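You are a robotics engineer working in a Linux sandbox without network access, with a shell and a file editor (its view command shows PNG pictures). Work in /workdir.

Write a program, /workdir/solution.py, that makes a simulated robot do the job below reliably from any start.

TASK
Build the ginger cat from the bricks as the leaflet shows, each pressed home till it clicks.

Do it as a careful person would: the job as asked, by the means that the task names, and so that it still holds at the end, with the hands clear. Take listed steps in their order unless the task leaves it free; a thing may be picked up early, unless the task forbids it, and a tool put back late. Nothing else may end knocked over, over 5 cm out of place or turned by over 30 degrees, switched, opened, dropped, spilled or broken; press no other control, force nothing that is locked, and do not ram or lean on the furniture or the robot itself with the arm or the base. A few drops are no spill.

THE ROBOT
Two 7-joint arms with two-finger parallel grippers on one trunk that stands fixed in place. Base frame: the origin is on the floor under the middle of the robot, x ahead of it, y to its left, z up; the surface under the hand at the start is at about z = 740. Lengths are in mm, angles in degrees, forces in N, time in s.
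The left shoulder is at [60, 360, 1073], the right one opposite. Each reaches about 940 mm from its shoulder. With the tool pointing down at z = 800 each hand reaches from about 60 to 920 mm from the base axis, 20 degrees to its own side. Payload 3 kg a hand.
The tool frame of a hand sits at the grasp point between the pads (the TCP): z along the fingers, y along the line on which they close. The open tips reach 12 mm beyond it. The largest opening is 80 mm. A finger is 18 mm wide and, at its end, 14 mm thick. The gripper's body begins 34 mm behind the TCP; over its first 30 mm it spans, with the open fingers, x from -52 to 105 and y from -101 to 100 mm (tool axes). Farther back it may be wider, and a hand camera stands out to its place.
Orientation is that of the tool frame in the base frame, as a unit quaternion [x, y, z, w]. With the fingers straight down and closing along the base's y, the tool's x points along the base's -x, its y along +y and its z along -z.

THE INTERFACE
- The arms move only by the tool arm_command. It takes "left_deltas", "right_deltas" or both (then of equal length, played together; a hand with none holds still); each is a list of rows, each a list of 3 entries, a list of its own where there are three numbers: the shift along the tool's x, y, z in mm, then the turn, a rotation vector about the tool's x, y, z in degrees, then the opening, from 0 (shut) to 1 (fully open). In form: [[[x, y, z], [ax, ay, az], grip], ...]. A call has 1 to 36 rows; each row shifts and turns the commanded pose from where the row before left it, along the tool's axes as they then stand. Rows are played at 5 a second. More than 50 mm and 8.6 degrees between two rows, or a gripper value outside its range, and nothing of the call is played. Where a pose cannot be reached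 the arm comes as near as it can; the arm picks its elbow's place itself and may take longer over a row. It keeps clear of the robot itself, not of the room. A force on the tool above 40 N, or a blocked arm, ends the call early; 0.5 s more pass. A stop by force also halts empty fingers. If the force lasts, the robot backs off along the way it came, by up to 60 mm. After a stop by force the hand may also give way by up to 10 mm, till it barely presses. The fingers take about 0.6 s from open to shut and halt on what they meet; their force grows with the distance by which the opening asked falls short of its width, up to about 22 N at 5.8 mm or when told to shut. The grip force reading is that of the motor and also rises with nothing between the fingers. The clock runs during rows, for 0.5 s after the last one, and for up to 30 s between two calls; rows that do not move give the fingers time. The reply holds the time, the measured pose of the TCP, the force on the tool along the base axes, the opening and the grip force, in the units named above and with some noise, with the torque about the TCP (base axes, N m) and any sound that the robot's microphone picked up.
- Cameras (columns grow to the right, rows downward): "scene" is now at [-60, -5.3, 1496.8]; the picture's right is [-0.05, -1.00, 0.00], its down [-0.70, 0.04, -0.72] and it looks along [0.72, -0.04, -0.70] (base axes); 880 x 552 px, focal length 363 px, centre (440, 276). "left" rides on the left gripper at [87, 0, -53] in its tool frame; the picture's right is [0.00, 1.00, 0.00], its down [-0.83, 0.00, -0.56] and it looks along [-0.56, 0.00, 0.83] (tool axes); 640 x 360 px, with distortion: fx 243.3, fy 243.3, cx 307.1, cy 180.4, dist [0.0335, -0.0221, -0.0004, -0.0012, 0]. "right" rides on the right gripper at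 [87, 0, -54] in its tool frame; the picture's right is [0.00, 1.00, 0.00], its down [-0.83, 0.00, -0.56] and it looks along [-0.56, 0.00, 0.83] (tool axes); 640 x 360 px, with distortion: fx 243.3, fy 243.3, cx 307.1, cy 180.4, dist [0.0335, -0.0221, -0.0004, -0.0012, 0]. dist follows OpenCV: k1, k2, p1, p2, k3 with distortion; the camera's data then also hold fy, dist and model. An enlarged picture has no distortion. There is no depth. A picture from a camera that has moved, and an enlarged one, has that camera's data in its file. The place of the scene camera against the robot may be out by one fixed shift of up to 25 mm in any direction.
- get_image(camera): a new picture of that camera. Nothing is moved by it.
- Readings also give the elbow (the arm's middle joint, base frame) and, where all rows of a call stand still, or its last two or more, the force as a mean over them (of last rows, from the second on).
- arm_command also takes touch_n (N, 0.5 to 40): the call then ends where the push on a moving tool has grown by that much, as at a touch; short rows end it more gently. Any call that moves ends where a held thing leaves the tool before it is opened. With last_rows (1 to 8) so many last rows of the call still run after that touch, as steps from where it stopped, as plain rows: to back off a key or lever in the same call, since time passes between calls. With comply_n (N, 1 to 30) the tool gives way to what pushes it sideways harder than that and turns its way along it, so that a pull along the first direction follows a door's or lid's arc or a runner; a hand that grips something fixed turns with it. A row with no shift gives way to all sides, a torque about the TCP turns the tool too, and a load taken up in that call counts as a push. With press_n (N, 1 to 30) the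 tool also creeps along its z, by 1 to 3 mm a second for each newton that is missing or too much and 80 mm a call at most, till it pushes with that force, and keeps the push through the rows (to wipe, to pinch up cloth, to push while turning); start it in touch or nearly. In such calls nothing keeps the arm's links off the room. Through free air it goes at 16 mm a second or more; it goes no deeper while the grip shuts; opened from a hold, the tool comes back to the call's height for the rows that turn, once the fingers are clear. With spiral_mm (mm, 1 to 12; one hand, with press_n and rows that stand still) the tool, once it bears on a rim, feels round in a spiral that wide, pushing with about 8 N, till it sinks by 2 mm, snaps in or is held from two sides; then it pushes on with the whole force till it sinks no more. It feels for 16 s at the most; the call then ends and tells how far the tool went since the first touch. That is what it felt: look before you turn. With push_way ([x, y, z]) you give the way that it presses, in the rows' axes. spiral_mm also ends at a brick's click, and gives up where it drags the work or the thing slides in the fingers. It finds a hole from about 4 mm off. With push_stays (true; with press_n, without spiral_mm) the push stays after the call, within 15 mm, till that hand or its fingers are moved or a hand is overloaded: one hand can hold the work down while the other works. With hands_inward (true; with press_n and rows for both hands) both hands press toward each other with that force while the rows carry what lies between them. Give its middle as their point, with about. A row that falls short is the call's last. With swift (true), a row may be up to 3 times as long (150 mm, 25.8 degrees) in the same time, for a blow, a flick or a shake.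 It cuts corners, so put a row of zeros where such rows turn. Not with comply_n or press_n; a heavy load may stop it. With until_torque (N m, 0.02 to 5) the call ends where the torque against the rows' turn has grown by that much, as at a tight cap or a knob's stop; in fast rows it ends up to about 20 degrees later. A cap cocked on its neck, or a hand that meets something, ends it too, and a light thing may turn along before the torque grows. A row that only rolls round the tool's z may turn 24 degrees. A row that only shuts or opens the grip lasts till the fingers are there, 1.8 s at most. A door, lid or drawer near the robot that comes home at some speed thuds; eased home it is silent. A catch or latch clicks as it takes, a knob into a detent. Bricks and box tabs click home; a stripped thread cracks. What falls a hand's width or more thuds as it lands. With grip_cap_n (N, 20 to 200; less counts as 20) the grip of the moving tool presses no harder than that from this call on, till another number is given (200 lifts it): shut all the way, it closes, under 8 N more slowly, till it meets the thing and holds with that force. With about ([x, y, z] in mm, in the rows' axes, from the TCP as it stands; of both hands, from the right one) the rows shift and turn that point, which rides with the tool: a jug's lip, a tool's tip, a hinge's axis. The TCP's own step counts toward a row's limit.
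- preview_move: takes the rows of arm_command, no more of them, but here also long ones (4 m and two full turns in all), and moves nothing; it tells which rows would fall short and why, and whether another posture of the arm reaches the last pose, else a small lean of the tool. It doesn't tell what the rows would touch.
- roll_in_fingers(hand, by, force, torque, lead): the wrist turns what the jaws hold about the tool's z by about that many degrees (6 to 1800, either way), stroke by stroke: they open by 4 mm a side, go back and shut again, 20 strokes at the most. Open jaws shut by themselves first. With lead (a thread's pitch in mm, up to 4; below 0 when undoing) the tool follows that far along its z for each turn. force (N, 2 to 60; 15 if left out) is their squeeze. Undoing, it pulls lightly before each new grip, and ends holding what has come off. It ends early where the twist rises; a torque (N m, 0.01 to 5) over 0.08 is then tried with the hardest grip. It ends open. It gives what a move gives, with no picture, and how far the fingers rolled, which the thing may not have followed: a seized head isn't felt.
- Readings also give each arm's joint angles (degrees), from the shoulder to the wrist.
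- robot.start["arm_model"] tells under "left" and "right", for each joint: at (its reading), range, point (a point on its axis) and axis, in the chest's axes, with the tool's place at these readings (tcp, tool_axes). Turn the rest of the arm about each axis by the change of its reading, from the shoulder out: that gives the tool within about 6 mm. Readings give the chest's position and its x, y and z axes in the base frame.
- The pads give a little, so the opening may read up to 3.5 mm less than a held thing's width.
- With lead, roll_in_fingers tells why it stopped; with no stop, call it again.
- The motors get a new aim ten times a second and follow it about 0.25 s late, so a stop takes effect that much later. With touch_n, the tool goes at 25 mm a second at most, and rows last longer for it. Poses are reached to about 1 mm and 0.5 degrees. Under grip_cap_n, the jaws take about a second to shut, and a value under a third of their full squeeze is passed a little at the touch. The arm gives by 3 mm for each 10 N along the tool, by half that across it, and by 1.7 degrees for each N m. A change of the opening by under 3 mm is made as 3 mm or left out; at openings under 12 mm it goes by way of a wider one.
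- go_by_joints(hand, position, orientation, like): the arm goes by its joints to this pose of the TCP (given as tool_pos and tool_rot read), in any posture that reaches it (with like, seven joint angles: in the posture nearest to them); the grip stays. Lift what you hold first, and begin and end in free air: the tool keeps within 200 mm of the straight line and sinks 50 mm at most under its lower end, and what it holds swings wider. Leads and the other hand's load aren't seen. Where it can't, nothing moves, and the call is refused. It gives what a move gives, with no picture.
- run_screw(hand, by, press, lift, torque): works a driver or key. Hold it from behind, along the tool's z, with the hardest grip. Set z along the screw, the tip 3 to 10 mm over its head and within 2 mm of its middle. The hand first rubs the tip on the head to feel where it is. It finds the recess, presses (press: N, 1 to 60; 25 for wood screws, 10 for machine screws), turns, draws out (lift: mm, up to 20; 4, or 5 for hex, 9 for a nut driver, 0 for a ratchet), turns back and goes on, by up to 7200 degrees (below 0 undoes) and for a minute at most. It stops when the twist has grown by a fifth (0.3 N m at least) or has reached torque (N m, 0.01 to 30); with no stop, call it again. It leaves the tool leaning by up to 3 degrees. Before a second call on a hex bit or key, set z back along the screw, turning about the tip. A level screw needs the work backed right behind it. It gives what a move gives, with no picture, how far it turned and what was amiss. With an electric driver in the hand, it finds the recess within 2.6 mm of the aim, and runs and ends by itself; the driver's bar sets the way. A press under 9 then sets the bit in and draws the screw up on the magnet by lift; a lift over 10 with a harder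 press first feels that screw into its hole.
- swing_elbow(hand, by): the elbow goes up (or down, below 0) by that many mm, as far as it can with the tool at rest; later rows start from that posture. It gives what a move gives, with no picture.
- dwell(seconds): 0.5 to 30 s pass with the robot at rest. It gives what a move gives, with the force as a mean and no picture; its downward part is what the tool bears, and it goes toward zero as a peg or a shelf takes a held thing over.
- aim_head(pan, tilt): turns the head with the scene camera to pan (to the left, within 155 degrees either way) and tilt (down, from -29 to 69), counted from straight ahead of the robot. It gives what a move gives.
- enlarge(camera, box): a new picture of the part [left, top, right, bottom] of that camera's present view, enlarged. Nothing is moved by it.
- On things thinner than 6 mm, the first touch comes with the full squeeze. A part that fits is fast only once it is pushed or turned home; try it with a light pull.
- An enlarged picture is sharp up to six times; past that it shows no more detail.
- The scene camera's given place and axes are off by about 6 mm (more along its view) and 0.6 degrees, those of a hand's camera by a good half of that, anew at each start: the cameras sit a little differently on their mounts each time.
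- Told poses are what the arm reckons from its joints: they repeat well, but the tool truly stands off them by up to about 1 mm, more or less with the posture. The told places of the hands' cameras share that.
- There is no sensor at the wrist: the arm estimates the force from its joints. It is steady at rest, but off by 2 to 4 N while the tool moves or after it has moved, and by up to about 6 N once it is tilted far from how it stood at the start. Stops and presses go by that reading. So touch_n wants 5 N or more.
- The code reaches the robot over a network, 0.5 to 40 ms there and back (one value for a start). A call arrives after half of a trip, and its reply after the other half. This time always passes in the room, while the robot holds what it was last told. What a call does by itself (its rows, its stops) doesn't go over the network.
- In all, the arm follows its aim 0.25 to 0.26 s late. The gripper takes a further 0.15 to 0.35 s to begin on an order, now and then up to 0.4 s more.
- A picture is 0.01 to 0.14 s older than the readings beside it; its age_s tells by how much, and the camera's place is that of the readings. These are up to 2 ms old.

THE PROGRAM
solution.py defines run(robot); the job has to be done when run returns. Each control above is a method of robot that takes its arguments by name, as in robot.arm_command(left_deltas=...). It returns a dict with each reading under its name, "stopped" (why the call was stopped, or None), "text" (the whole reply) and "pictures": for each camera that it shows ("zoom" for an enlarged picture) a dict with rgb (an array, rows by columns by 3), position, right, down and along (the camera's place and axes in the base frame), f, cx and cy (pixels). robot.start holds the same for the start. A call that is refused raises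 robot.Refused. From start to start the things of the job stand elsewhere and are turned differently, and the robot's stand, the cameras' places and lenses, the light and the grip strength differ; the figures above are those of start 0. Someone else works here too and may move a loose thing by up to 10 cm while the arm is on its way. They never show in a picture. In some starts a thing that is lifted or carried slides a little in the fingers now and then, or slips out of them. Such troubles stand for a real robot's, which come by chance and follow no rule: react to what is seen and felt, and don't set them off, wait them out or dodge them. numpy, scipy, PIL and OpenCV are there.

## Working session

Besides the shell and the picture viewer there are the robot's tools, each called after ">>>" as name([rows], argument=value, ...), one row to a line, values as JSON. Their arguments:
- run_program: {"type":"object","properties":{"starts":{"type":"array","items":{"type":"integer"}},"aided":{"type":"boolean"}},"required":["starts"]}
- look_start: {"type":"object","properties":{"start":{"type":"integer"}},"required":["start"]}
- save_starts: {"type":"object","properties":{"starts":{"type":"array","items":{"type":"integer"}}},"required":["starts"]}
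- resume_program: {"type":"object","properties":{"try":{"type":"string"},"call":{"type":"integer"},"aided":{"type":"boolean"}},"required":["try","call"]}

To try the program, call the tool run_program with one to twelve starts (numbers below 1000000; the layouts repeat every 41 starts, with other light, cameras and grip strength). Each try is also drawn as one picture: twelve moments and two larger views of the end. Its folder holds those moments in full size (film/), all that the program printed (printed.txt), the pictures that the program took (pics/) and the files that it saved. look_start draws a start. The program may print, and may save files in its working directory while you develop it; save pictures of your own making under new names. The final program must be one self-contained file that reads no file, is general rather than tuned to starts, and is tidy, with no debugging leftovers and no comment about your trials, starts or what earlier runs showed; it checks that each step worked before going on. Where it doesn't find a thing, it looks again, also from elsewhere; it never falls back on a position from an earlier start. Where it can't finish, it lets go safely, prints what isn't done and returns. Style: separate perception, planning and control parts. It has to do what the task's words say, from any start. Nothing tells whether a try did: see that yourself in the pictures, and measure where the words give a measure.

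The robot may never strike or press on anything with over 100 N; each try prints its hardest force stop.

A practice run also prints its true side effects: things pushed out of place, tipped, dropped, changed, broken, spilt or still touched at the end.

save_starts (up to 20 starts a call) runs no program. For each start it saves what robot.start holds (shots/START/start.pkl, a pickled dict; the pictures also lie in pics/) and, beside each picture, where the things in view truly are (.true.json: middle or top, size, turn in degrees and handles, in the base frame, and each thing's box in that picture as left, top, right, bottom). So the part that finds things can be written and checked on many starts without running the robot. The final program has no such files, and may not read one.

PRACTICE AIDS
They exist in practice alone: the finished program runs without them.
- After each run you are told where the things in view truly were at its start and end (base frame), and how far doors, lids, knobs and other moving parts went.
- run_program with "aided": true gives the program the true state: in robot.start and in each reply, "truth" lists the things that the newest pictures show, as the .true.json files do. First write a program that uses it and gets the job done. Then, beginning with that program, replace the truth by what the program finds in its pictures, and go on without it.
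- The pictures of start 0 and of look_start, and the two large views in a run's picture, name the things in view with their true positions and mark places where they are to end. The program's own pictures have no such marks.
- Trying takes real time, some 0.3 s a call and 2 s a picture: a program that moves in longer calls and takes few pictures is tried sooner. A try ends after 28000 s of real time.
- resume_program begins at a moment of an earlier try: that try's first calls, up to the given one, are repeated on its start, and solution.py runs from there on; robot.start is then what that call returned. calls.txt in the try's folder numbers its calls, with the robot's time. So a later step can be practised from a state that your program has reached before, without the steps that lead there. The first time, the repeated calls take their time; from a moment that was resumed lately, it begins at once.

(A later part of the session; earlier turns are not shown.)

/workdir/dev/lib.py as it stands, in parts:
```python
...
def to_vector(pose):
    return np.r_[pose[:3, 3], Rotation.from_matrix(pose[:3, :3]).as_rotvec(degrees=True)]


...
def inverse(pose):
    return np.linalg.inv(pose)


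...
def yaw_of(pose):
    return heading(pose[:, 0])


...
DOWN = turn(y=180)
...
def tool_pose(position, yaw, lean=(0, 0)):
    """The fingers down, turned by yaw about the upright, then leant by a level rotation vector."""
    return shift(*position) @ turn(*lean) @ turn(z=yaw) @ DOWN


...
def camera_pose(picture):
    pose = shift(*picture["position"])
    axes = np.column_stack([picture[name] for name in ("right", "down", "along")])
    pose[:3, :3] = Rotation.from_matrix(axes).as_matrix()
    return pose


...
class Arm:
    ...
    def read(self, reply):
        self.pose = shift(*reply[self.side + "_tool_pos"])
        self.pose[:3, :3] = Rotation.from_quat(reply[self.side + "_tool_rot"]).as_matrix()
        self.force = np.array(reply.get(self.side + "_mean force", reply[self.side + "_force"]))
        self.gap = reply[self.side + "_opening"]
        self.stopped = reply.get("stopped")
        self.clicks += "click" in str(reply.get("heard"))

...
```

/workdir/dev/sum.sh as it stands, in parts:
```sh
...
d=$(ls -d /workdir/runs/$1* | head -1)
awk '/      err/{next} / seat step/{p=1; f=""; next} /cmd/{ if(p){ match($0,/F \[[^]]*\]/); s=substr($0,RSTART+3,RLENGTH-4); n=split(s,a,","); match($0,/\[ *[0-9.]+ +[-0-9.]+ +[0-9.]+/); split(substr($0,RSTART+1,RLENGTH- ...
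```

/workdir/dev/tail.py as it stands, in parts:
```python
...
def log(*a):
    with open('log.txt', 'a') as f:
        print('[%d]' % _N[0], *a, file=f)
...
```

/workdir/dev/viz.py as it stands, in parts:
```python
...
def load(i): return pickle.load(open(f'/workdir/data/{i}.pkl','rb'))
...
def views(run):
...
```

>>> run_program(starts=[41,1,2,3])

```text
start 41: the program ran to its end; ended at 147 s after 74 calls; force stops 0; side effects: brick cat is still touched; picture: runs/019_start41/film.png
truly, at the start (base frame, mm): green base plate middle [766.0, -110.0, 745.0], turned -93.0 degrees; white two-by-two brick middle [625.0, -206.0, 752.0], turned 93.0 degrees; white two-by-two brick middle [712.0, -402.0, 752.0], turned -93.0 degrees; orange two-by-two brick middle [605.0, -432.0, 752.0], turned -69.0 degrees; orange two-by-two brick middle [791.0, 29.0, 752.0], turned -58.0 degrees; orange two-by-six brick middle [792.0, -345.0, 752.0], turned 94.0 degrees; orange two-by-three brick middle [614.0, -19.0, 752.0], turned -99.0 degrees; brown two-by-two brick middle [755.0, -244.0, 752.0], turned -88.0 degrees; white two-by-two brick middle [663.0, -317.0, 752.0], turned 100.0 degrees; orange two-by-two building tile middle [616.0, -367.0, 743.0], turned 84.0 degrees; red two-by-two building plate middle [609.0, -265.0, 745.0], turned -78.0 degrees; brown one-by-two brick middle [575.0, -167.0, 752.0], turned -76.0 degrees; white two-by-four brick middle [719.0, 178.0, 752.0], turned -78.0 degrees; orange one-by-two brick middle [698.0, 24.0, 752.0], turned -101.0 degrees; orange two-by-two brick middle [795.0, 118.0, 752.0], turned 87.0 degrees; green one-by-two brick middle [606.0, 118.0, 752.0], turned -82.0 degrees
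truly, at the end (base frame, mm): green base plate middle [761.0, -108.0, 745.0], turned -93.0 degrees; white two-by-two brick middle [764.0, -77.0, 767.0], turned 87.0 degrees; white two-by-two brick middle [712.0, -402.0, 752.0], turned -93.0 degrees; orange two-by-two brick middle [605.0, -432.0, 752.0], turned -69.0 degrees; orange two-by-two brick middle [791.0, 29.0, 752.0], turned -58.0 degrees; orange two-by-six brick middle [792.0, -345.0, 752.0], turned 94.0 degrees; orange two-by-three brick middle [614.0, -19.0, 752.0], turned -99.0 degrees; brown two-by-two brick middle [755.0, -244.0, 752.0], turned -88.0 degrees; white two-by-two brick middle [663.0, -317.0, 752.0], turned 100.0 degrees; orange two-by-two building tile middle [616.0, -367.0, 743.0], turned 84.0 degrees; red two-by-two building plate middle [609.0, -265.0, 745.0], turned -78.0 degrees; brown one-by-two brick middle [575.0, -167.0, 752.0], turned -76.0 degrees; white two-by-four brick middle [719.0, 178.0, 752.0], turned -78.0 degrees; orange one-by-two brick middle [698.0, 24.0, 752.0], turned -101.0 degrees; orange two-by-two brick middle [795.0, 118.0, 752.0], turned 87.0 degrees; green one-by-two brick middle [606.0, 118.0, 752.0], turned -82.0 degrees
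EXC RuntimeError('no')

start 1: the program ran to its end; ended at 628 s after 355 calls; force stops 0; side effects: none; picture: runs/019_start1/film.png
truly, at the start (base frame, mm): green base plate middle [727.0, -72.0, 745.0], turned -84.0 degrees; white two-by-two brick middle [602.0, -150.0, 752.0], turned 79.0 degrees; white two-by-two brick middle [790.0, -394.0, 752.0], turned -112.0 degrees; orange two-by-two brick middle [599.0, -467.0, 752.0], turned -97.0 degrees; orange two-by-two brick middle [794.0, 60.0, 752.0], turned -111.0 degrees; orange two-by-six brick middle [870.0, -353.0, 752.0], turned 97.0 degrees; orange two-by-three brick middle [710.0, 67.0, 752.0], turned -66.0 degrees; brown two-by-two brick middle [870.0, -186.0, 752.0], turned -64.0 degrees; white two-by-two brick middle [583.0, -212.0, 752.0], turned 90.0 degrees; orange two-by-two building tile middle [616.0, -311.0, 743.0], turned 84.0 degrees; red two-by-two building plate middle [739.0, -251.0, 745.0], turned -104.0 degrees; brown one-by-two brick middle [661.0, -232.0, 752.0], turned -80.0 degrees; white two-by-four brick middle [728.0, 172.0, 752.0], turned -71.0 degrees; orange one-by-two brick middle [608.0, -54.0, 752.0], turned -64.0 degrees; orange two-by-two brick middle [850.0, 30.0, 752.0], turned 72.0 degrees; green one-by-two brick middle [628.0, 86.0, 752.0], turned -82.0 degrees
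truly, at the end (base frame, mm): green base plate middle [728.0, -74.0, 750.0], turned -85.0 degrees; white two-by-two brick middle [725.0, -42.0, 764.0], turned 95.0 degrees; white two-by-two brick middle [790.0, -394.0, 752.0], turned -112.0 degrees; orange two-by-two brick middle [599.0, -467.0, 752.0], turned -97.0 degrees; orange two-by-two brick middle [599.0, 16.0, 752.0], turned -111.0 degrees; orange two-by-six brick middle [870.0, -353.0, 752.0], turned 97.0 degrees; orange two-by-three brick middle [710.0, 67.0, 752.0], turned -66.0 degrees; brown two-by-two brick middle [870.0, -186.0, 752.0], turned -64.0 degrees; white two-by-two brick middle [731.0, -106.0, 761.0], turned 95.0 degrees; orange two-by-two building tile middle [616.0, -311.0, 743.0], turned 84.0 degrees; red two-by-two building plate middle [739.0, -251.0, 745.0], turned -104.0 degrees; brown one-by-two brick middle [661.0, -232.0, 752.0], turned -80.0 degrees; white two-by-four brick middle [728.0, 172.0, 752.0], turned -71.0 degrees; orange one-by-two brick middle [608.0, -54.0, 752.0], turned -64.0 degrees; orange two-by-two brick middle [628.0, -133.0, 752.0], turned -177.0 degrees; green one-by-two brick middle [628.0, 86.0, 752.0], turned -82.0 degrees
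Not done: 18 pieces, from the orange 2x2 brick of step 3 on; the cat is not where it was.

start 2: the program ran to its end; ended at 518 s after 341 calls; force stops 0; side effects: none; picture: runs/019_start2/film.png
truly, at the start (base frame, mm): green base plate middle [750.0, -90.0, 745.0], turned -86.0 degrees; white two-by-two brick middle [606.0, -138.0, 752.0], turned 81.0 degrees; white two-by-two brick middle [777.0, -316.0, 752.0], turned -70.0 degrees; orange two-by-two brick middle [576.0, -370.0, 752.0], turned -84.0 degrees; orange two-by-two brick middle [799.0, 73.0, 752.0], turned -50.0 degrees; orange two-by-six brick middle [874.0, -241.0, 752.0], turned 56.0 degrees; orange two-by-three brick middle [652.0, 9.0, 752.0], turned -112.0 degrees; brown two-by-two brick middle [756.0, -249.0, 752.0], turned -93.0 degrees; white two-by-two brick middle [602.0, -254.0, 752.0], turned 85.0 degrees; orange two-by-two building tile middle [712.0, -434.0, 743.0], turned 66.0 degrees; red two-by-two building plate middle [634.0, -329.0, 745.0], turned -105.0 degrees; brown one-by-two brick middle [708.0, -271.0, 752.0], turned -83.0 degrees; white two-by-four brick middle [726.0, 177.0, 752.0], turned -91.0 degrees; orange one-by-two brick middle [597.0, 20.0, 752.0], turned -67.0 degrees; orange two-by-two brick middle [865.0, 184.0, 752.0], turned 68.0 degrees; green one-by-two brick middle [576.0, 150.0, 752.0], turned -74.0 degrees
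truly, at the end (base frame, mm): green base plate middle [711.0, -196.0, 778.0], turned 117.0 degrees; white two-by-two brick middle [726.0, -227.0, 776.0], turned -63.0 degrees; white two-by-two brick middle [791.0, -362.0, 752.0], turned -43.0 degrees; orange two-by-two brick middle [729.0, -233.0, 755.0], turned 117.0 degrees; orange two-by-two brick middle [799.0, 73.0, 752.0], turned -50.0 degrees; orange two-by-six brick middle [874.0, -241.0, 752.0], turned 56.0 degrees; orange two-by-three brick middle [652.0, 9.0, 752.0], turned -112.0 degrees; brown two-by-two brick middle [758.0, -352.0, 752.0], turned -43.0 degrees; white two-by-two brick middle [699.0, -173.0, 755.0], turned -63.0 degrees; orange two-by-two building tile middle [712.0, -434.0, 743.0], turned 66.0 degrees; red two-by-two building plate middle [634.0, -329.0, 745.0], turned -105.0 degrees; brown one-by-two brick middle [705.0, -272.0, 752.0], turned -79.0 degrees; white two-by-four brick middle [726.0, 177.0, 752.0], turned -91.0 degrees; orange one-by-two brick middle [597.0, 20.0, 752.0], turned -67.0 degrees; orange two-by-two brick middle [865.0, 184.0, 752.0], turned 68.0 degrees; green one-by-two brick middle [576.0, 150.0, 752.0], turned -74.0 degrees
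Not done: 18 pieces, from the orange 2x2 brick of step 3 on; the orange 2x2 brick is no longer there.

start 3: the program ran to its end; ended at 619 s after 340 calls; force stops 1, the hardest at 40 N; side effects: none; picture: runs/019_start3/film.png
truly, at the start (base frame, mm): green base plate middle [693.0, -109.0, 745.0], turned -104.0 degrees; white two-by-two brick middle [729.0, -237.0, 752.0], turned 102.0 degrees; white two-by-two brick middle [716.0, -390.0, 752.0], turned -76.0 degrees; orange two-by-two brick middle [578.0, -393.0, 752.0], turned -95.0 degrees; orange two-by-two brick middle [769.0, 42.0, 752.0], turned -61.0 degrees; orange two-by-six brick middle [878.0, -340.0, 752.0], turned 75.0 degrees; orange two-by-three brick middle [709.0, 76.0, 752.0], turned -90.0 degrees; brown two-by-two brick middle [811.0, -279.0, 752.0], turned -77.0 degrees; white two-by-two brick middle [581.0, -307.0, 752.0], turned 114.0 degrees; orange two-by-two building tile middle [638.0, -412.0, 743.0], turned 75.0 degrees; red two-by-two building plate middle [781.0, -374.0, 745.0], turned -75.0 degrees; brown one-by-two brick middle [632.0, -274.0, 752.0], turned -58.0 degrees; white two-by-four brick middle [696.0, 193.0, 752.0], turned -90.0 degrees; orange one-by-two brick middle [760.0, 95.0, 752.0], turned -88.0 degrees; orange two-by-two brick middle [760.0, 170.0, 752.0], turned 104.0 degrees; green one-by-two brick middle [642.0, 49.0, 752.0], turned -108.0 degrees
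truly, at the end (base frame, mm): green base plate middle [758.0, -151.0, 745.0], turned -114.0 degrees; white two-by-two brick middle [771.0, -122.0, 758.0], turned 66.0 degrees; white two-by-two brick middle [716.0, -390.0, 752.0], turned -76.0 degrees; orange two-by-two brick middle [771.0, -122.0, 777.0], turned -114.0 degrees; orange two-by-two brick middle [747.0, -95.0, 766.0], turned 63.0 degrees; orange two-by-six brick middle [858.0, -334.0, 752.0], turned 74.0 degrees; orange two-by-three brick middle [709.0, 76.0, 752.0], turned -90.0 degrees; brown two-by-two brick middle [811.0, -279.0, 752.0], turned -77.0 degrees; white two-by-two brick middle [745.0, -181.0, 758.0], turned 156.0 degrees; orange two-by-two building tile middle [638.0, -412.0, 743.0], turned 75.0 degrees; red two-by-two building plate middle [781.0, -374.0, 745.0], turned -75.0 degrees; brown one-by-two brick middle [632.0, -274.0, 752.0], turned -58.0 degrees; white two-by-four brick middle [696.0, 193.0, 752.0], turned -90.0 degrees; orange one-by-two brick middle [760.0, 95.0, 752.0], turned -88.0 degrees; orange two-by-two brick middle [575.0, -46.0, 752.0], turned 68.0 degrees; green one-by-two brick middle [642.0, 49.0, 752.0], turned -108.0 degrees
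Not done: 18 pieces, from the orange 2x2 brick of step 3 on; the cat is not where it was.
```

```bash
cd /workdir; for s in 41 1; do echo == $s; awk -F'[][]' '$2>=38' runs/019_start$s/log.txt | grep -v -E 'read_hold| err|^    <' | sed -E 's/ +/ /g' | cut -c1-150 | head -42; done
```

```text
== 41
[38] seat hold [-1.2 0.71 18.89 -0.26 -0.08 -0.14] base moved [ 0. -0.19 -0.22 0. -0. 0.04] rel [ 0.4 1. 11.94 0.02 0.12 -0.13]
[39] cmd r 36 t80 [768. -79.2 769.4 86.76 0.25 0.07] F [0.2, 0.4, 4.4] o 31.0 20.5 
[40] cmd r 6 t81 [768.4 -79.1 769.4 86.76 0.24 -0.09] F [1.09, -0.44, 12.0] o 31.0 20.7 
[41] cmd r 4 t83 [768.6 -79.1 769.4 86.76 0.25 0.07] F [0.5, -0.3, 2.6] o 31.0 20.7 
[41] press -> 0.0
[42] seat hold [-1.07 0.71 18.83 -0.24 -0.14 -0.03] base moved [-0.74 -0.59 0.07 0. -0. 0.07] rel [ 0.61 1.48 4.11 -0.11 0.05 -0.23]
[42] AFTER 0 0.0 [ 0.61 1.48 4.11 -0.11 0.05 -0.23]
[43] cmd r 4 t84 [768.4 -78.7 774.2 86.76 0.25 0.07] F [0.1, 0.4, -0.2] o 31.0 21.0 
[44] seat hold [-1.31 0.73 18.94 -0.35 -0.06 -0.08] base moved [ 0.14 0.05 -0.22 -0. -0. 0. ] rel [ 0.1 1.06 8.87 -0.04 0.16 -0.14]
[45] cmd r 36 t92 [767.8 -78.4 769.2 86.76 0.33 0.15] F [0.2, -1.4, 5.6] o 31.0 21.3 
[46] cmd r 6 t94 [767.8 -78.5 769.3 86.76 0.32 -0.01] F [1.96, -0.73, 12.29] o 31.0 21.0 
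[47] cmd r 4 t95 [767.9 -78.4 769.3 86.76 0.25 0.07] F [1.6, -0.9, 2.8] o 31.0 20.4 
[47] press -> -0.09999999999990905
[48] seat hold [-1.35 0.68 18.99 -0.28 -0.2 -0.1 ] base moved [-0.48 -0.6 0.22 0. -0. 0.1 ] rel [ 0.11 1.47 3.93 -0.05 -0.03 -0.29]
[48] AFTER 0 -0.09999999999990905 [ 0.11 1.47 3.93 -0.05 -0.03 -0.29]
[49] cmd r 4 t97 [767.5 -78.6 773.9 87.25 0.24 0.08] F [-1.3, -1.1, 1.1] o 31.0 21.0 
[50] seat hold [-1.37 0.73 18.97 -0.31 -0.08 -0.07] base moved [ 0.09 0.01 -0.22 0. -0. 0. ] rel [ 0.15 1.02 8.62 -0.03 0.12 0.24]
[51] cmd r 36 t104 [766.9 -78.2 769.3 87.25 0.24 0.08] F [-1.2, 1.9, 4.1] o 31.0 21.1 
[52] cmd r 6 t106 [767.1 -78.3 769.2 87.25 0.24 0.08] F [-2.6, 1.13, 12.05] o 31.0 20.9 
[53] cmd r 4 t108 [767.2 -78.3 769.2 87.25 0.24 0.08] F [-0.1, 1.1, 1.2] o 31.0 21.4 
[53] press -> 0.09999999999990905
[54] seat hold [-0.78 0.78 18.65 -0.32 -0.26 0.06] base moved [-0.63 -0.49 0.04 0. -0. 0.01] rel [ 0.71 1.25 4.27 -0.15 -0.08 0.23]
[54] AFTER 0 0.09999999999990905 [ 0.71 1.25 4.27 -0.15 -0.08 0.23]
[55] cmd r 4 t109 [767. -77. 773.1 87.25 0.24 0.08] F [0.3, 0.3, -1.6] o 31.0 21.1 
[56] seat hold [-1.45 0.66 19.03 -0.29 -0.2 -0.04] base moved [ 0.35 0.38 -0. 0. -0. 0.02] rel [-0.93 0.95 7.8 -0.07 -0.01 0.2 ]
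[57] cmd r 36 t117 [766.4 -78.1 769.2 87.25 0.24 0.08] F [0.3, 0.7, 4.2] o 31.0 20.8 
[58] cmd r 7 t119 [766.9 -78.1 769.2 87.25 0.24 0.08] F [-1.15, 0.02, 12.11] o 31.0 21.0 
[59] cmd r 4 t120 [766.9 -78.2 769.1 87.25 0.24 0.08] F [1.4, 0.6, 1.7] o 31.0 21.0 
[59] press -> 0.0
[60] seat hold [-0.81 0.76 18.67 -0.28 -0.35 0.02] base moved [-0.34 -0.31 0.13 0. -0. -0.01] rel [ 0.86 1.21 4.23 -0.14 -0.16 0.18]
[60] AFTER 0 0.0 [ 0.86 1.21 4.23 -0.14 -0.16 0.18]
[61] cmd r 4 t122 [766.7 -77.2 773.7 87.25 0.24 0.08] F [1.0, 0.2, -0.7] o 31.0 21.2 
[62] seat hold [-1.18 0.76 18.88 -0.32 -0.3 -0. ] base moved [-0.01 -0.17 0.09 0. -0. 0. ] rel [-0.38 0.92 8.42 -0.1 -0.11 0.23]
[63] cmd r 36 t130 [766.8 -77.6 769.2 87.25 0.24 0.08] F [-1.4, 1.2, 4.2] o 31.0 21.4 
[64] cmd r 7 t132 [767. -77.5 769.2 87.25 0.32 -0.17] F [0.02, 0.99, 12.5] o 31.0 21.3 
[65] cmd r 4 t133 [767.2 -77.5 769.2 87.25 0.24 0.08] F [-0.3, 0.9, 3.0] o 31.0 21.1 
[65] press -> 0.0
[66] seat hold [-0.79 0.81 18.66 -0.35 -0.34 0.13] base moved [-0.53 -2.84 -0.1 0. -0. 0.16] rel [ 0.86 3.97 4.24 -0.21 -0.16 0.09]
[66] AFTER 0 0.0 [ 0.86 3.97 4.24 -0.21 -0.16 0.09]
[67] cmd r 4 t134 [763.9 -76.2 773.6 87.25 0.24 0.08] F [-0.1, 0.0, 0.1] o 31.0 21.0 
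[68] seat hold [-0.98 0.77 18.76 -0.33 -0.31 0.07] base moved [ 0.3 0.03 0.09 0. -0. 0.01] rel [-0.52 0.89 8.57 -0.18 -0.11 0.08]
[69] cmd r 36 t142 [763.2 -76.9 769.3 87.32 0.41 0.07] F [-0.3, 1.0, 5.3] o 31.0 20.9 
== 1
[38] cmd l 4 t83 [ 826.8 -0.1 800.6 -197.55 -7.55 -23.95] F [-0.5, 2.6, 1.0] o 0.0 24.5 
[39] cmd l 10 t85 [ 841.9 -4.8 767.3 -197.55 -7.55 -23.95] F [-2.2, 1.5, 1.1] o 0.0 24.7 {'touch_n': 9.0} 
[40] cmd l 6 t87 [ 847.7 14.2 767.4 -197.55 -7.55 -23.95] F [0.0, 1.2, -0.3] o 0.0 24.2 {'touch_n': 9.0} 
[41] cmd l 8 t89 [ 818.4 19.4 830.9 -197.55 -7.55 -23.95] F [-1.0, 3.1, -0.3] o 0.0 24.4 
[41] seek [855.89 49.59 740. ]
[42] cmd l 30 t96 [ 470.9 520.1 1000.4 -0.23 -0.23 0.12] F [0.3, 1.8, -0.3] o 0.0 24.5 
[43] cmd r 18 t100 [750. -5.1 850.1 26.96 -0.33 -0.08] F [-1.1, 0.3, -0.2] o 79.9 0.0 
[44] CHECKPOINT advance 0
[45] cmd r 18 t105 [ 470.6 -521.1 999.2 0.23 0.23 0.12] F [-0.1, 0.4, 1.5] o 79.9 0.1 
[46] cmd l 30 t112 [ 819.1 16.9 830.6 -197.19 -7.1 -23.8 ] F [-0.2, 3.1, 1.3] o 28.0 0.1 
[47] look_at_piece -> <orange 2x2 brick [853.84 43.56 740. 72.17 0. -0. ] 0.84>
[47] push <push <orange 2x2 brick [853.84 43.56 740. 72.17 0. -0. ] 0.84> <grasp left [ 845.59 8.4 767.44 -197.83 -7.66 -23.8 ] open 0 cost 14.7> end 
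[48] cmd l 3 t114 [ 831.7 13.2 799.4 -197.67 -7.32 -23.76] F [-1.9, 2.9, 2.4] o 0.0 26.0 
[49] cmd l 10 t117 [ 846. 8.6 766.9 -197.55 -7.75 -23.7 ] F [-0.6, 3.4, 1.6] o 0.0 24.9 {'touch_n': 9.0} 
[50] cmd l 6 t118 [ 851.8 27.5 767. -197.55 -7.75 -23.7 ] F [0.0, 1.9, 0.2] o 0.0 26.0 {'touch_n': 9.0} 
[51] cmd l 8 t121 [ 822.5 33.7 831. -197.55 -7.86 -23.68] F [-0.9, 1.5, 1.2] o 0.0 25.0 
[51] seek [859.96 62.6 740. ]
[52] cmd l 30 t127 [470.8 520.6 999.2 0. 0.23 -0.34] F [-0.3, 1.1, 0.3] o 0.0 25.4 
[53] cmd r 18 t131 [755. 6.7 849.4 27.66 0. 0. ] F [-0.1, -0.2, 0.1] o 79.9 0.0 
[54] CHECKPOINT advance 0
[55] cmd r 18 t137 [ 471.3 -520.5 1000.2 0.11 -0.23 -0. ] F [-0.5, 1.0, 2.2] o 79.9 0.1 
[56] cmd l 30 t144 [ 829. 64.4 825.7 -196.72 -7.28 -24.14] F [0.9, -0.1, -0.4] o 43.7 0.1 
[57] look_at_piece -> <orange 2x2 brick [858.14 57.44 740. 72.39 0. -0. ] 0.87>
[57] carry <carry <orange 2x2 brick [858.14 57.44 740. 72.39 0. -0. ] 0.87> <grasp left [ 856.81 57.86 762.24 -197.61 -7.56 -23.83] open 44 cost 21.7>
[58] cmd l 3 t145 [ 841.9 62.4 794.4 -197.55 -7.52 -23.73] F [-1.6, 1.5, 2.2] o 43.7 0.1 
[59] cmd l 10 t148 [ 856.1 57.1 762.2 -197.55 -7.52 -23.73] F [-1.6, 3.2, 1.1] o 43.7 0.2 {'touch_n': 9.0} 
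[60] cmd l 3 t149 [ 856.1 57.2 762.1 -197.55 -7.52 -23.73] F [-1.58, 3.3, 1.03] o 30.9 33.0 
[60] set_down <carry <orange 2x2 brick [858.14 57.44 740. 72.39 0. -0. ] 0.87> <grasp left [ 856.81 57.86 762.24 -197.61 -7.56 -23.83] open 44 cost 21
[61] cmd l 13 t152 [ 640.8 -104.2 794.6 -167.89 5.49 -24.39] F [1.5, 1.9, 1.4] o 30.9 33.2 
[62] cmd l 9 t155 [ 641.3 -104.2 762.6 -168.01 5.34 -24.3 ] F [2.0, 3.3, 0.9] o 30.9 33.0 {'touch_n': 6.0} 
[63] cmd l 3 t156 [ 641.3 -104.1 762.6 -168.01 5.34 -24.3 ] F [1.94, 3.27, 1.0] o 44.0 0.1 
[64] cmd l 6 t158 [ 613. -110.3 826.4 -167.89 5.36 -24.29] F [-0.7, 3.8, 0.2] o 44.0 0.0 
[64] CHECKPOINT advance 0
[65] cmd l 27 t164 [469. 521.1 998.7 0. -0.34 -0.11] F [0.6, 2.3, 0.3] o 44.0 0.1 
[66] cmd r 13 t167 [ 601.7 -150.2 828.7 79.13 -0.1 -0.23] F [-0.9, 0.8, 1.0] o 44.0 0.1 
[67] look_at_piece -> <white 2x2 brick [ 602.15 -149.94 740. 79.31 0. -0. ] 0.83>
[67] add <add <white 2x2 brick [ 602.15 -149.94 740. 79.31 0. -0. ] 0.83> <grasp right [ 602.15 -149.94 758.9 79.31 0. -0. ] open 44 cost 0.5> end Non
[68] cmd r 3 t169 [ 602.5 -150.3 794.8 79.45 0.03 0.32] F [-0.5, 0.5, 0.7] o 44.0 0.0 
[69] cmd r 10 t171 [ 602.4 -149.6 758.8 79.45 -0.09 -0.07] F [0.7, 0.1, 1.1] o 44.0 0.0 {'touch_n': 9.0} 
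[70] cmd r 3 t173 [ 602.4 -149.6 758.8 79.45 -0.09 -0.07] F [0.61, 0.14, 1.04] o 30.9 32.6 
[71] cmd r 12 t176 [655.7 -48.1 799.4 95.43 0.16 0.01] F [0.8, -0.3, 1.2] o 30.9 33.0 
[72] seat hold [ 0.62 0.13 18.63 0.17 0.05 0.14] base moved [ 0.28 0.19 -0.03 -0. -0. 0.03] rel [ 0.97 -68.73 34.57 -0.17 0.28 -0.53]
```

```bash
cd /workdir; for s in 1 2 3; do echo == $s; grep -E 'SLIP|TRIAL|AFTER|TROUBLE' runs/019_start$s/log.txt | sed -E 's/ +/ /g' | cut -c1-130 | head -28; done
```

```text
== 1
[78] AFTER 0 3.0 [ 0.4 -0.12 0.47 0.17 -0.17 0.17]
[94] AFTER 1 3.1000000000000227 [ 0.76 -0.07 0.86 0.34 0.2 0.02]
[109] SLIP 0 tool [2.89 0.44 3.92] base [ 0.04 0.15 -0.05] F [-1.5 -0.6 5.4]
[111] SLIP 1 tool [2.88 0.44 3.93] base [ 0.06 0.15 -0.05] F [-1.2 -0.5 5.5]
[113] SLIP 2 tool [2.96 1.31 4.14] base [ 0.16 0.82 -0.08] F [-2.1 0.2 4.9]
[115] SLIP 3 tool [2.66 2.09 4.11] base [-0.15 1.61 -0.1 ] F [-2.1 -0.1 5.1]
[117] SLIP 1.5 tool [2.92 1.69 4.12] base [-0.01 1.73 -0.13] F [0.4 1.1 4. ]
[119] SLIP 0 tool [2.98 0.05 3.99] base [-0.12 0.79 -0.07] F [0.2 0.9 3.7]
[121] SLIP -1.5 tool [ 3.46 -1.31 4.09] base [ 0.32 -0.57 -0.05] F [0.5 0.7 2.7]
[123] SLIP -3 tool [ 3.22 -2.87 3.97] base [ 0.11 -2.15 -0.08] F [1.5 0.1 3.6]
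[129] TROUBLE the cat is not where it was
[154] SLIP 0 tool [4.45 0.03 3.81] base [ 0.24 -0.05 -0.06] F [-1.9 -0.1 3.4]
[156] SLIP 1 tool [4.17 1.4 3.9 ] base [ 0.01 0.77 -0.08] F [-2.1 0.5 2.6]
[158] SLIP 2 tool [4.18 2.63 3.79] base [ 0.02 2. -0.08] F [-1.1 0.3 2.9]
[160] SLIP 3 tool [4.23 2.93 3.77] base [ 0.07 2.28 -0.08] F [-2. 0.1 3.2]
[162] SLIP 1.5 tool [4.19 2.8 3.79] base [ 0.06 2.32 -0.07] F [-0.5 0.3 3. ]
[164] SLIP 0 tool [3.69 0.85 3.82] base [-0.21 2.28 -0.05] F [0.4 0.2 4.5]
[166] SLIP -1.5 tool [ 3.59 -0.3 3.81] base [-0.1 2.41 -0.06] F [ 0.1 -0.4 4.3]
[168] SLIP -3 tool [ 4.03 -2.16 3.82] base [-0.1 2.27 -0.05] F [1.3 0. 4.1]
[174] TROUBLE the cat is not where it was
[195] TROUBLE the cat is not where it was
[216] TROUBLE the cat is not where it was
[237] TROUBLE the cat is not where it was
[258] TROUBLE the cat is not where it was
[279] TROUBLE the cat is not where it was
[300] TROUBLE the cat is not where it was
[321] TROUBLE the cat is not where it was
[342] TROUBLE the cat is not where it was
== 2
[42] AFTER 0 3.099999999999909 [ 0.25 -0. 0.23 0.36 0.04 0.08]
[58] AFTER 1 0.0 [-0.69 3.3 4.22 -0. -0.04 0.41]
[64] AFTER 1 3.2999999999999545 [ 0.15 0.08 0.15 0.25 0.15 -0.16]
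[79] SLIP 0 tool [2.07 0.31 3.93] base [ 0.06 -0.01 0.03] F [1.3 0.3 5.8]
[81] SLIP 1 tool [1.96 0.7 3.98] base [-0.01 0.16 0.03] F [-0.4 0.2 5.7]
[83] SLIP 2 tool [1.86 2.06 4.08] base [-0.11 1.54 0. ] F [-0.4 0.3 5.5]
[85] SLIP 3 tool [1.72 2.66 4.06] base [-0.25 2.11 -0.02] F [-0.8 -0.3 6.2]
[87] SLIP 1.5 tool [2.06 2.25 3.99] base [-0.2 2.09 -0.01] F [1.4 0.2 5.3]
[89] SLIP 0 tool [ 2.6 -0.11 4.08] base [0.49 0.58 0.08] F [2.1 0.8 4.6]
[91] SLIP -1.5 tool [ 2.09 -1.42 3.97] base [-0.04 -0.76 0.04] F [2.3 0.2 5. ]
[93] SLIP -3 tool [ 2.57 -2.74 3.9 ] base [ 0.46 -2.09 0.02] F [1.8 0.4 4.9]
[99] TROUBLE the cat is not where it was
[127] SLIP 0 tool [1.6 0.71 4.06] base [-0.34 0.17 0.03] F [-1.2 0.5 4. ]
[129] SLIP 1 tool [1.52 1.02 4.06] base [-0.38 0.46 0.03] F [-1.7 0.5 4.3]
[131] SLIP 2 tool [1.72 2.21 3.87] base [-0.19 1.65 0.01] F [-1. 0.7 3. ]
[133] SLIP 3 tool [2.1 3.32 3.8 ] base [0.19 2.79 0.09] F [-1.1 0.7 3.7]
[135] SLIP 1.5 tool [2.06 3.02 3.71] base [0.2 2.76 0.09] F [0.3 1.1 3.1]
[137] SLIP 0 tool [2.21 1.06 3.87] base [-0.01 1.77 0.12] F [0.7 1.6 3. ]
[139] SLIP -1.5 tool [ 1.76 -0.48 4.09] base [-0.44 0.21 0.12] F [0.9 1.2 4. ]
[141] SLIP -3 tool [ 2.12 -2.2 4.17] base [-0.1 -1.52 0.07] F [1.2 0.9 4.6]
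[147] TROUBLE the cat is not where it was
[182] TROUBLE the orange 2x2 brick is no longer there [ 755.46 -184.25 765.21]
[205] TROUBLE the orange 2x2 brick is no longer there [525.85 -79.31 765.79]
[228] TROUBLE the orange 2x2 brick is no longer there [527.59 -82.42 769.96]
[253] TROUBLE the orange 2x2 brick is no longer there [530.08 -84.41 771.23]
[266] TROUBLE the orange 2x2 brick is no longer there [505. 1.88 755.2 ]
[297] TROUBLE the orange 2x2 brick is no longer there [ 543.55 -266.47 758.52]
[329] TROUBLE the right arm was stopped: it fell short
== 3
[42] AFTER 0 0.0 [ 3.77 0.56 4.2 0.02 0.19 -0.55]
[48] AFTER 0 3.099999999999909 [ 0.17 0.02 0.23 0.02 0.24 -0.15]
[64] AFTER 1 0.09999999999990905 [ 4.6 -0.26 4.72 -0.08 0.46 0.11]
[70] AFTER 1 3.2000000000000455 [ 0.55 -0.02 0.59 0.18 0.03 -0.06]
[85] SLIP 0 tool [ 3.01 -0.24 3.87] base [ 0.01 0.13 -0.03] F [-1.8 0.3 4.1]
[87] SLIP 1 tool [ 3.02 -0.22 3.86] base [-0.01 0.11 -0.02] F [-1.8 0.2 4.2]
[89] SLIP 2 tool [3.21 1.39 3.89] base [ 0.07 0.69 -0.03] F [-2.6 0.1 4. ]
[91] SLIP 3 tool [3.23 2.41 3.84] base [ 0.1 1.68 -0.06] F [-3. 0.3 3.5]
[93] SLIP 1.5 tool [3.22 2.23 3.81] base [ 0.11 1.61 -0.07] F [-1.3 -0.8 3.3]
[95] SLIP 0 tool [3.43 0.58 3.8 ] base [ 0.22 1.07 -0.03] F [-0.5 -0.8 2.9]
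[97] SLIP -1.5 tool [ 3.56 -0.95 4.04] base [ 0.36 -0.45 -0.01] F [ 0.1 -0.8 2.8]
[99] SLIP -3 tool [ 3.43 -2.4 4. ] base [ 0.24 -1.88 -0.01] F [ 0.7 -0.9 2.6]
[105] TROUBLE the cat is not where it was
[133] SLIP 0 tool [ 3.26 -0.2 4.07] base [-0.1 -0.01 0. ] F [-2.1 2.1 4.7]
[135] SLIP 1 tool [ 3.24 -0.09 4.07] base [-0.16 0.06 0.01] F [-2.1 2. 4.6]
[137] SLIP 2 tool [3.41 1.16 4.01] base [ 0.05 1.07 -0.17] F [-2.6 1.6 4.5]
[139] SLIP 3 tool [3.41 2.39 3.83] base [ 0.08 1.89 -0.31] F [-3.2 1.4 4. ]
[141] SLIP 1.5 tool [3.52 1.36 4.1 ] base [ 0.22 1.85 -0.28] F [-2. -0.2 3.7]
[143] SLIP 0 tool [3.18 0.21 3.93] base [-0.09 0.75 -0.27] F [-0.1 0.3 3.3]
[145] SLIP -1.5 tool [ 3.19 -1.12 3.82] base [-0.13 -0.59 -0.25] F [0.5 0.3 3.1]
[147] SLIP -3 tool [ 3.48 -2.87 3.84] base [ 0.16 -2.36 -0.27] F [1. 0.1 2.6]
[152] TRIAL P0 [-1. -0.] rel [-1. -1.1 3.67] F 2.9 base [-2.51 -0.72 0.09]
[155] TRIAL P1 [1. 0.] rel [ 1.31 -0.6 3.58] F 4.2 base [-2.34 -0.59 0.32]
[158] TRIAL P2 [-1. -0.] rel [ 0.21 -0.24 3.06] F 3.3 base [0.26 0.61 0.44]
[161] TRIAL P3 [1. 0.] rel [ 1.77 -0.91 2.2 ] F -0.7 base [ 0.94 -1.3 -0.22]
[164] TRIAL P0 [ 1.39 -0.8 ] rel [ 1.17 -1.52 3.78] F 4.5 base [-1.08 -0.89 0. ]
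[168] TROUBLE the cat is not where it was
[188] TROUBLE the right arm was stopped: it fell short
```

```bash
cd /workdir; grep DESC runs/011_start0/log.txt | sed -E 's/ +/ /g'; for s in 1 2; do grep -B12 -E 'AFTER [01] 3' runs/019_start$s/log.txt | grep -v -E 'read_hold|press ->' | sed -E 's/ +/ /g' | cut -c1-150 | head -21; done
```

```text
[40] DESC [ 0.41 -0.69] [-0.73 0.4 0.01 0.26 -0.13 0.15] [-0.36 0.75 -0.01]
[42] DESC [-1.38 -1.45] [-0.82 -0.09 -0.39 -0.06 -0.12 0.15] [0.13 0.81 0.39]
[44] DESC [0.94 1.24] [-0.54 -0.29 0.21 0.02 -0.04 0.15] [ 0.31 0.52 -0.21]
[46] DESC [0.32 0.69] [-0.99 -0.38 -0.09 -0.06 -0.12 0.15] [0.43 0.97 0.09]
[48] DESC [0.13 1.31] [-0.35 -0. 0.31 -0.06 -0.12 0.15] [ 0.02 0.35 -0.31]
[50] DESC [ 0.95 -1.49] [-0.42 0.62 -0.09 -0.06 -0.12 0.15] [-0.59 0.45 0.09]
[52] DESC [ 1.07 -1.4 ] [-0.44 0.34 0.31 -0.06 -0.12 0.15] [-0.32 0.46 -0.31]
[54] DESC [ 0.69 -0.97] [-0.53 0.06 0.51 -0.06 -0.12 0.15] [-0.04 0.53 -0.51]
[56] DESC [1.09 0.12] [-0.73 0.08 0.01 -0.06 -0.12 0.15] [-0.04 0.73 -0.01]
[58] DESC [-0.6 -0.23] [-1.19 0.11 0.41 -0.06 -0.12 0.15] [-0.05 1.19 -0.41]
[60] DESC [-1.42 -1.13] [-1.19 -0.1 0.11 -0.06 -0.12 0.15] [ 0.17 1.19 -0.11]
[62] DESC [0.51 0.44] [-0.52 -0.01 -0.19 -0.06 -0.12 0.15] [0.04 0.52 0.19]
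[73] err [-0.27 0.39 0.52] [ 0.17 0.29 -0.12]
[74] seat hold [ 0.41 0.15 18.71 0.14 0.19 0.25] base moved [ 0.1 -0.2 0.22 -0. 0. -0.05] rel [-0.22 0.42 12.53 -0.02 -0.07 0.09]
[75] cmd r 36 t186 [723.4 -41.4 768.5 96. -0.14 -0.33] F [0.8, 1.5, 3.5] o 30.9 32.7 
[75] err [-0.16 -0.23 1.42] [ 0.06 -0.01 -0.2 ]
[76] cmd r 7 t188 [723.9 -41.5 765.5 96. -0.14 -0.49] F [0.54, 0.07, 9.64] o 30.9 33.3 click
[76] err [1.77 0.34 5.34] [ 0.26 0.04 -0.18]
[77] cmd r 3 t190 [723.8 -41.5 765.5 96. -0.14 -0.49] F [0.5, -0.8, 1.4] o 30.9 32.8 
[77] err [-0.1 0. 0.3] [0. 0. 0.]
[78] seat hold [ 0.79 0.19 18.63 0.11 0.01 0.26] base moved [ 0.69 0.01 -0.03 -0. 0. -0.02] rel [ 0.4 -0.12 0.47 0.17 -0.17 0.17]
[78] AFTER 0 3.0 [ 0.4 -0.12 0.47 0.17 -0.17 0.17]
--
[89] err [ 0.74 0.31 -0.16] [-0. 0.15 -0.03]
[90] seat hold [-0.02 0.1 18.73 -0.04 0.11 -0.15] base moved [-0.17 -0.08 -0.35 -0. 0. -0.03] rel [ 0.27 1.55 12.49 0.12 0.18 -0.06]
[91] cmd r 36 t214 [ 731.6 -106.7 768.2 95.59 0.16 0.01] F [-0.9, 0.4, 4.4] o 30.9 33.3 
[91] err [ 0.37 -0.47 1.68] [ 0.16 -0.27 -0.03]
[92] cmd r 7 t216 [ 731.4 -106.6 765.1 95.51 0.01 -0.16] F [0.68, 0.62, 9.09] o 30.9 32.8 click
[92] err [1.58 0.19 5.24] [ 0.28 -0.09 0.04]
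[93] cmd r 3 t217 [ 731.2 -106.7 765.1 95.51 0.01 -0.16] F [-0.5, 1.1, 1.4] o 30.9 32.9 
[93] err [-0.2 -0.1 0.3] [-0. -0. -0.]
[94] seat hold [ 0.19 0.08 18.62 0.04 0.14 -0.2 ] base moved [ 1.12 -0.23 0.02 -0. 0. -0.19] rel [ 0.76 -0.07 0.86 0.34 0.2 0.02]
[94] AFTER 1 3.1000000000000227 [ 0.76 -0.07 0.86 0.34 0.2 0.02]
[37] err [ 0.25 0.14 -0.13] [ 0.08 0.07 -0.26]
[38] seat hold [ 0.41 0.88 18.35 0.04 -0.11 -0.04] base moved [ 0.21 -0.04 -0.35 0. 0. 0.05] rel [-0.75 1.03 12.34 0.23 -0.04 0.14]
[39] cmd r 36 t77 [747.9 -57.9 768.3 94.78 0.08 -0.08] F [-1.1, 1.6, 3.9] o 31.0 20.9 
[39] err [-0.36 -0.29 1.22] [ 0.12 0.03 -0.16]
[40] cmd r 7 t79 [747.9 -58.1 765.2 94.78 0.26 -0.39] F [1.36, 2.56, 9.89] o 31.0 21.4 click
[40] err [1.19 0.19 5.24] [ 0.48 -0.11 -0.15]
[41] cmd r 3 t80 [747.9 -58.1 765.2 94.78 0.18 -0.32] F [0.1, 2.0, 3.4] o 31.0 20.5 
[41] err [0. 0. 0.3] [-0.08 0.08 -0. ]
[42] seat hold [ 0.9 0.9 18.09 -0.01 -0.06 0.01] base moved [ 0.01 -0.36 -0.08 0. 0. 0.11] rel [ 0.25 -0. 0.23 0.36 0.04 0.08]
[42] AFTER 0 3.099999999999909 [ 0.25 -0. 0.23 0.36 0.04 0.08]
--
[59] err [ 0.2 0.38 -0.03] [-0.2 -0.03 -0.47]
[60] seat hold [ 0.74 0.89 17.83 0.15 -0.07 0.11] base moved [ 0.06 0.13 -0.19 0. 0. -0.01] rel [-0.57 0.74 9.25 0.04 -0.05 0.32]
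[61] cmd r 36 t117 [ 750.1 -121.8 767.9 94.62 0.16 0.01] F [-0.9, 1.1, 4.8] o 31.0 20.9 
[61] err [-0.22 0.18 1.5 ] [-0.1 -0.09 0.09]
[62] cmd r 7 t119 [ 750.4 -122. 764.6 94.46 0.09 -0.24] F [-1.1, 0.25, 10.82] o 31.0 20.7 click
[62] err [1.6 0.52 5.04] [ 0.16 -0.01 0.25]
[63] cmd r 3 t120 [ 750.2 -122.1 764.6 94.46 0.09 -0.24] F [-1.9, -0.1, 3.0] o 31.0 20.7 
[63] err [-0.2 -0.1 0.3] [-0. -0. 0.]
[64] seat hold [ 1.03 0.9 17.71 0.12 0.07 0.08] base moved [ 0.05 -0.2 0.01 0. 0. 0. ] rel [ 0.15 0.08 0.15 0.25 0.15 -0.16]
[64] AFTER 1 3.2999999999999545 [ 0.15 0.08 0.15 0.25 0.15 -0.16]
```

```bash
cd /workdir; cat > /tmp/e.py <<'EOF'
import re,sys,glob,numpy as np
np.set_printoptions(precision=1,suppress=True,linewidth=200,sign=' ',floatmode='fixed')
for run in sys.argv[1:]:
    L=open(glob.glob(f'/workdir/runs/{run}*')[0]+'/log.txt').read().split('\n'); err={}; rel={}
    for l in L:
        m=re.match(r'\[(\d+)\]\s+err \[([^]]*)\] \[([^]]*)\]',l)
        if m: err[int(m[1])]=np.array((m[2]+' '+m[3]).split(),float)
    rows=[]
    for l in L:
        m=re.match(r'\[(\d+)\] seat step(\d+)',l)
        if m:
            n=int(m[1]); rows.append(np.r_[err[n-3][:3],err[n-1][:3],err[n+1][:3]])
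    rows=np.array(rows); print(run,'mean',rows.mean(0),'\n     sd',rows.std(0))
    print(rows[:7])
EOF
python3 /tmp/e.py 018_start41 018_start3 018_start2 018_start1
```

```text
018_start41 mean [-0.1 -0.1 -0.1 -0.1 -0.1 -0.2  0.0  0.5  1.6] 
     sd [ 0.4  0.3  0.6  0.3  0.3  0.4  0.3  0.4  0.6]
[[-0.5 -0.4 -0.5 -0.1 -0.1  0.1 -0.0 -0.2  1.4]
 [ 0.1  0.4  0.7 -0.3 -0.4  0.5  0.1  0.5  1.3]
 [ 0.8  0.0 -1.4  0.1  0.3 -0.7  0.7  0.4  2.3]
 [-0.4 -0.1 -0.1 -0.2 -0.2  0.5 -0.5  0.5  1.1]
 [ 0.5  0.0 -0.9  0.2  0.1 -0.6  0.1  1.4  2.4]
 [-0.5  0.1 -0.5 -0.5  0.2 -0.6 -0.0  0.5  1.9]
 [ 0.1  0.2  0.4 -0.4 -0.3 -0.1  0.2  0.3  1.4]]
018_start3 mean [ 0.2  0.0 -0.1 -0.0 -0.0 -0.2 -0.1  0.4  1.4] 
     sd [ 0.5  0.4  0.6  0.4  0.4  0.4  0.4  0.3  0.5]
[[-0.3  0.1  0.6 -0.1 -0.3 -0.0  0.2  0.7  2.1]
 [ 0.2  0.5  0.3  0.2  0.4 -0.1 -0.2  0.3  1.5]
 [-0.3  0.3 -0.8  0.2 -0.2 -0.7 -0.1  0.9  1.8]
 [-0.3 -0.3 -0.4  0.2 -0.1  0.8 -0.1  0.4  1.3]
 [ 0.7  0.3  0.2 -0.4  0.0 -0.2  0.5  0.6  1.7]
 [-0.2 -0.2 -0.1 -0.7 -0.1 -0.1 -0.3 -0.1  1.0]
 [-0.1  0.3  0.4  0.8  0.2 -0.3 -0.9  0.5  1.0]]
018_start2 mean [ 0.2 -0.1 -0.0 -0.0 -0.1 -0.3 -0.0  0.4  1.5] 
     sd [ 0.5  0.4  0.4  0.4  0.3  0.4  0.3  0.4  0.7]
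[[-0.1 -0.0  0.4  0.3 -0.0  0.2 -0.2  0.4  1.2]
 [ 0.4  0.3  0.2  0.2 -0.2 -0.4 -0.1  0.5  1.4]
 [-0.7  0.2  0.3 -0.6  0.1  0.2  0.1  0.9  2.5]
 [ 0.4  0.1 -0.4 -0.2  0.1 -0.1 -0.4  0.2  1.2]
 [ 0.1 -0.4  0.9 -0.5 -0.4 -0.3  0.6  0.9  3.1]
 [ 0.4  0.1  0.1 -0.1  0.8 -0.0 -0.1  0.8  2.2]
 [-0.6 -0.0 -0.1 -0.7 -0.2 -0.1 -0.6 -0.0  1.4]]
018_start1 mean [-0.0  0.0  0.0 -0.2 -0.0 -0.1 -0.1  0.4  1.3] 
     sd [ 0.5  0.4  0.3  0.3  0.3  0.3  0.4  0.3  0.6]
[[ 0.2  0.1  0.2 -0.1  0.4  0.2  0.1  0.5  2.4]
 [ 0.0  0.2  0.1 -0.1  0.2 -0.2  0.2  0.9  1.7]
 [ 0.6  0.3  0.2 -0.7 -0.3 -0.1 -0.4  0.1  1.0]
 [-0.6 -0.6  0.2  0.1  0.2 -0.3 -0.4  0.2  1.2]
 [ 0.1  0.5 -0.7  0.2 -0.3 -0.7 -0.6  0.4  1.7]
 [-0.1  0.6  0.6 -0.2  0.1  0.2 -0.0 -0.0  1.5]
 [ 0.1  0.8  0.4 -0.2 -0.3 -0.3  0.7  0.4  0.8]]
```

```bash
cd /workdir; cat > /tmp/t.py <<'EOF'
import sys,re; sys.path.insert(0,'/workdir/dev')
from viz import *
import lib
for run in ('018_start41','018_start1','018_start2','018_start3'):
    d=glob.glob(f'/workdir/runs/{run}*')[0]; V=views(run); cmds={}
    for l in open(d+'/log.txt'):
        m=re.match(r'\[(\d+)\]\s+cmd (.) (\d+) t\d+ \[([^]]*)\]',l)
        if m: a=np.array(m[4].split(),float); cmds[int(m[1])]=(m[2],lib.tool_pose(a[:3],a[3],a[4:]))
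    D=np.array([np.r_[to_vector(inverse(cmds[n-1][1])@r['tool']),yaw_of(r['tool']@DOWN)] for n,r in V.items() if r['name']=='right' and n-1 in cmds and cmds[n-1][0]=='r'])
    print(run,D.mean(0),D.std(0)); print(D[:8])
for i in (0,1,2,3):
    s=pickle.load(open(f'shots/{i}/start.pkl','rb')); p=s['pictures']['right']
    print(s['right_tool_pos'],s['right_tool_rot'],p['position'],p['right'],p['down'],to_vector(inverse(tool_pose(s,'right'))@camera_pose(p)))
EOF
python3 /tmp/t.py
```

```text
018_start41 [ 0.03 -0.85  0.09 -0.    0.1   0.07 79.02] [ 0.22  0.28  0.17  0.05  0.06  0.05 34.13]
[[  0.01  -0.04  -0.18  -0.07   0.01   0.12  -0.12]
 [ -0.06  -0.23  -0.2   -0.03   0.03   0.11   0.1 ]
 [  0.87  -0.17  -0.22  -0.09  -0.13   0.05 -49.95]
 [  0.04  -0.84   0.11  -0.04   0.11   0.12  89.89]
 [  0.69  -1.17   0.3   -0.12   0.19   0.07 149.91]
 [  0.09  -0.94   0.05   0.07   0.02   0.1   92.82]
 [ -0.05  -0.92   0.04   0.02   0.19   0.09  86.83]
 [ -0.08  -1.05   0.19   0.02   0.16   0.12  86.8 ]]
018_start1 [ 0.26 -0.4  -0.21 -0.03 -0.03  0.06 72.8 ] [ 0.29  0.26  0.15  0.04  0.05  0.05 42.82]
[[ -0.2   -0.12  -0.09   0.04  -0.11   0.1   -0.1 ]
 [ -0.06  -0.03  -0.43  -0.04  -0.09   0.02   0.13]
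 [ -0.24   0.11  -0.34   0.02  -0.11   0.05 -49.95]
 [  0.4   -0.22  -0.25   0.02   0.02   0.    90.27]
 [  0.6   -0.39  -0.29  -0.05  -0.01   0.11 149.76]
 [ -0.37  -0.34  -0.18   0.     0.02   0.04  26.92]
 [ -0.18  -0.22  -0.14  -0.02   0.03   0.07  27.47]
 [  0.37  -0.36  -0.29   0.02  -0.01   0.1   78.62]]
018_start2 [-0.46 -0.42 -0.13  0.08  0.03  0.01 76.06] [ 0.29  0.29  0.18  0.05  0.06  0.05 35.89]
[[  0.14   0.07  -0.44   0.03  -0.07   0.    -0.11]
 [  0.25  -0.06  -0.06   0.02  -0.07  -0.02  -0.  ]
 [  0.64  -0.56   0.06  -0.01  -0.04   0.04 -49.84]
 [ -0.28  -0.75  -0.38   0.06  -0.05   0.05  90.25]
 [ -0.44  -1.12  -0.05   0.16   0.14  -0.03 149.9 ]
 [ -0.85  -0.62   0.06   0.04   0.06   0.05  80.54]
 [ -0.4   -0.81   0.21   0.1    0.02  -0.    94.46]
 [ -0.8   -0.76  -0.18   0.11   0.03  -0.    94.46]]
018_start3 [ 0.42  0.15 -0.14 -0.01 -0.03 -0.01 66.9 ] [ 0.27  0.24  0.15  0.04  0.05  0.04 35.83]
[[  0.12  -0.48  -0.27  -0.08  -0.09  -0.03   0.03]
 [  0.05   0.19  -0.3   -0.11   0.01   0.09   0.27]
 [ -0.43   0.17  -0.18   0.02   0.03  -0.13 -49.92]
 [  0.42   0.36   0.08  -0.01  -0.05  -0.05  89.83]
 [  0.5    0.74  -0.24  -0.02  -0.12  -0.11 149.84]
 [  0.58   0.62  -0.31  -0.    -0.03  -0.08 102.26]
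 [  0.37   0.26  -0.18  -0.07   0.01  -0.03  76.22]
 [  0.61   0.04  -0.22  -0.05  -0.05   0.03  75.91]]
[652.1, -224.2, 978.1] [0.0, 1.0, 0.0, 0.0] [ 566.1 -224.2 1031.8] [-0.  1.  0.] [0.83 0.   0.56] [ 86.     0.   -53.7  -26.79 -26.78  87.06]
[600.5, -250.6, 1002.9] [0.001, 1.0, 0.0, 0.0] [ 514.2 -250.5 1056.4] [ 0.  1. -0.] [0.83 0.   0.56] [ 86.3   -0.07 -53.5  -26.76 -26.75  86.98]
[634.7, -256.6, 1072.0] [0.001, 1.0, 0.0, 0.001] [ 548.  -255.8 1125.4] [0. 1. 0.] [ 0.83 -0.    0.56] [ 86.59   0.63 -53.57 -26.83 -26.81  87.05]
[506.8, -164.9, 1055.8] [0.0, 1.0, 0.0, 0.0] [ 420.3 -165.3 1109.4] [ 0.  1. -0.] [ 0.83 -0.    0.56] [ 86.5   -0.4  -53.6  -26.76 -26.81  87.15]
```

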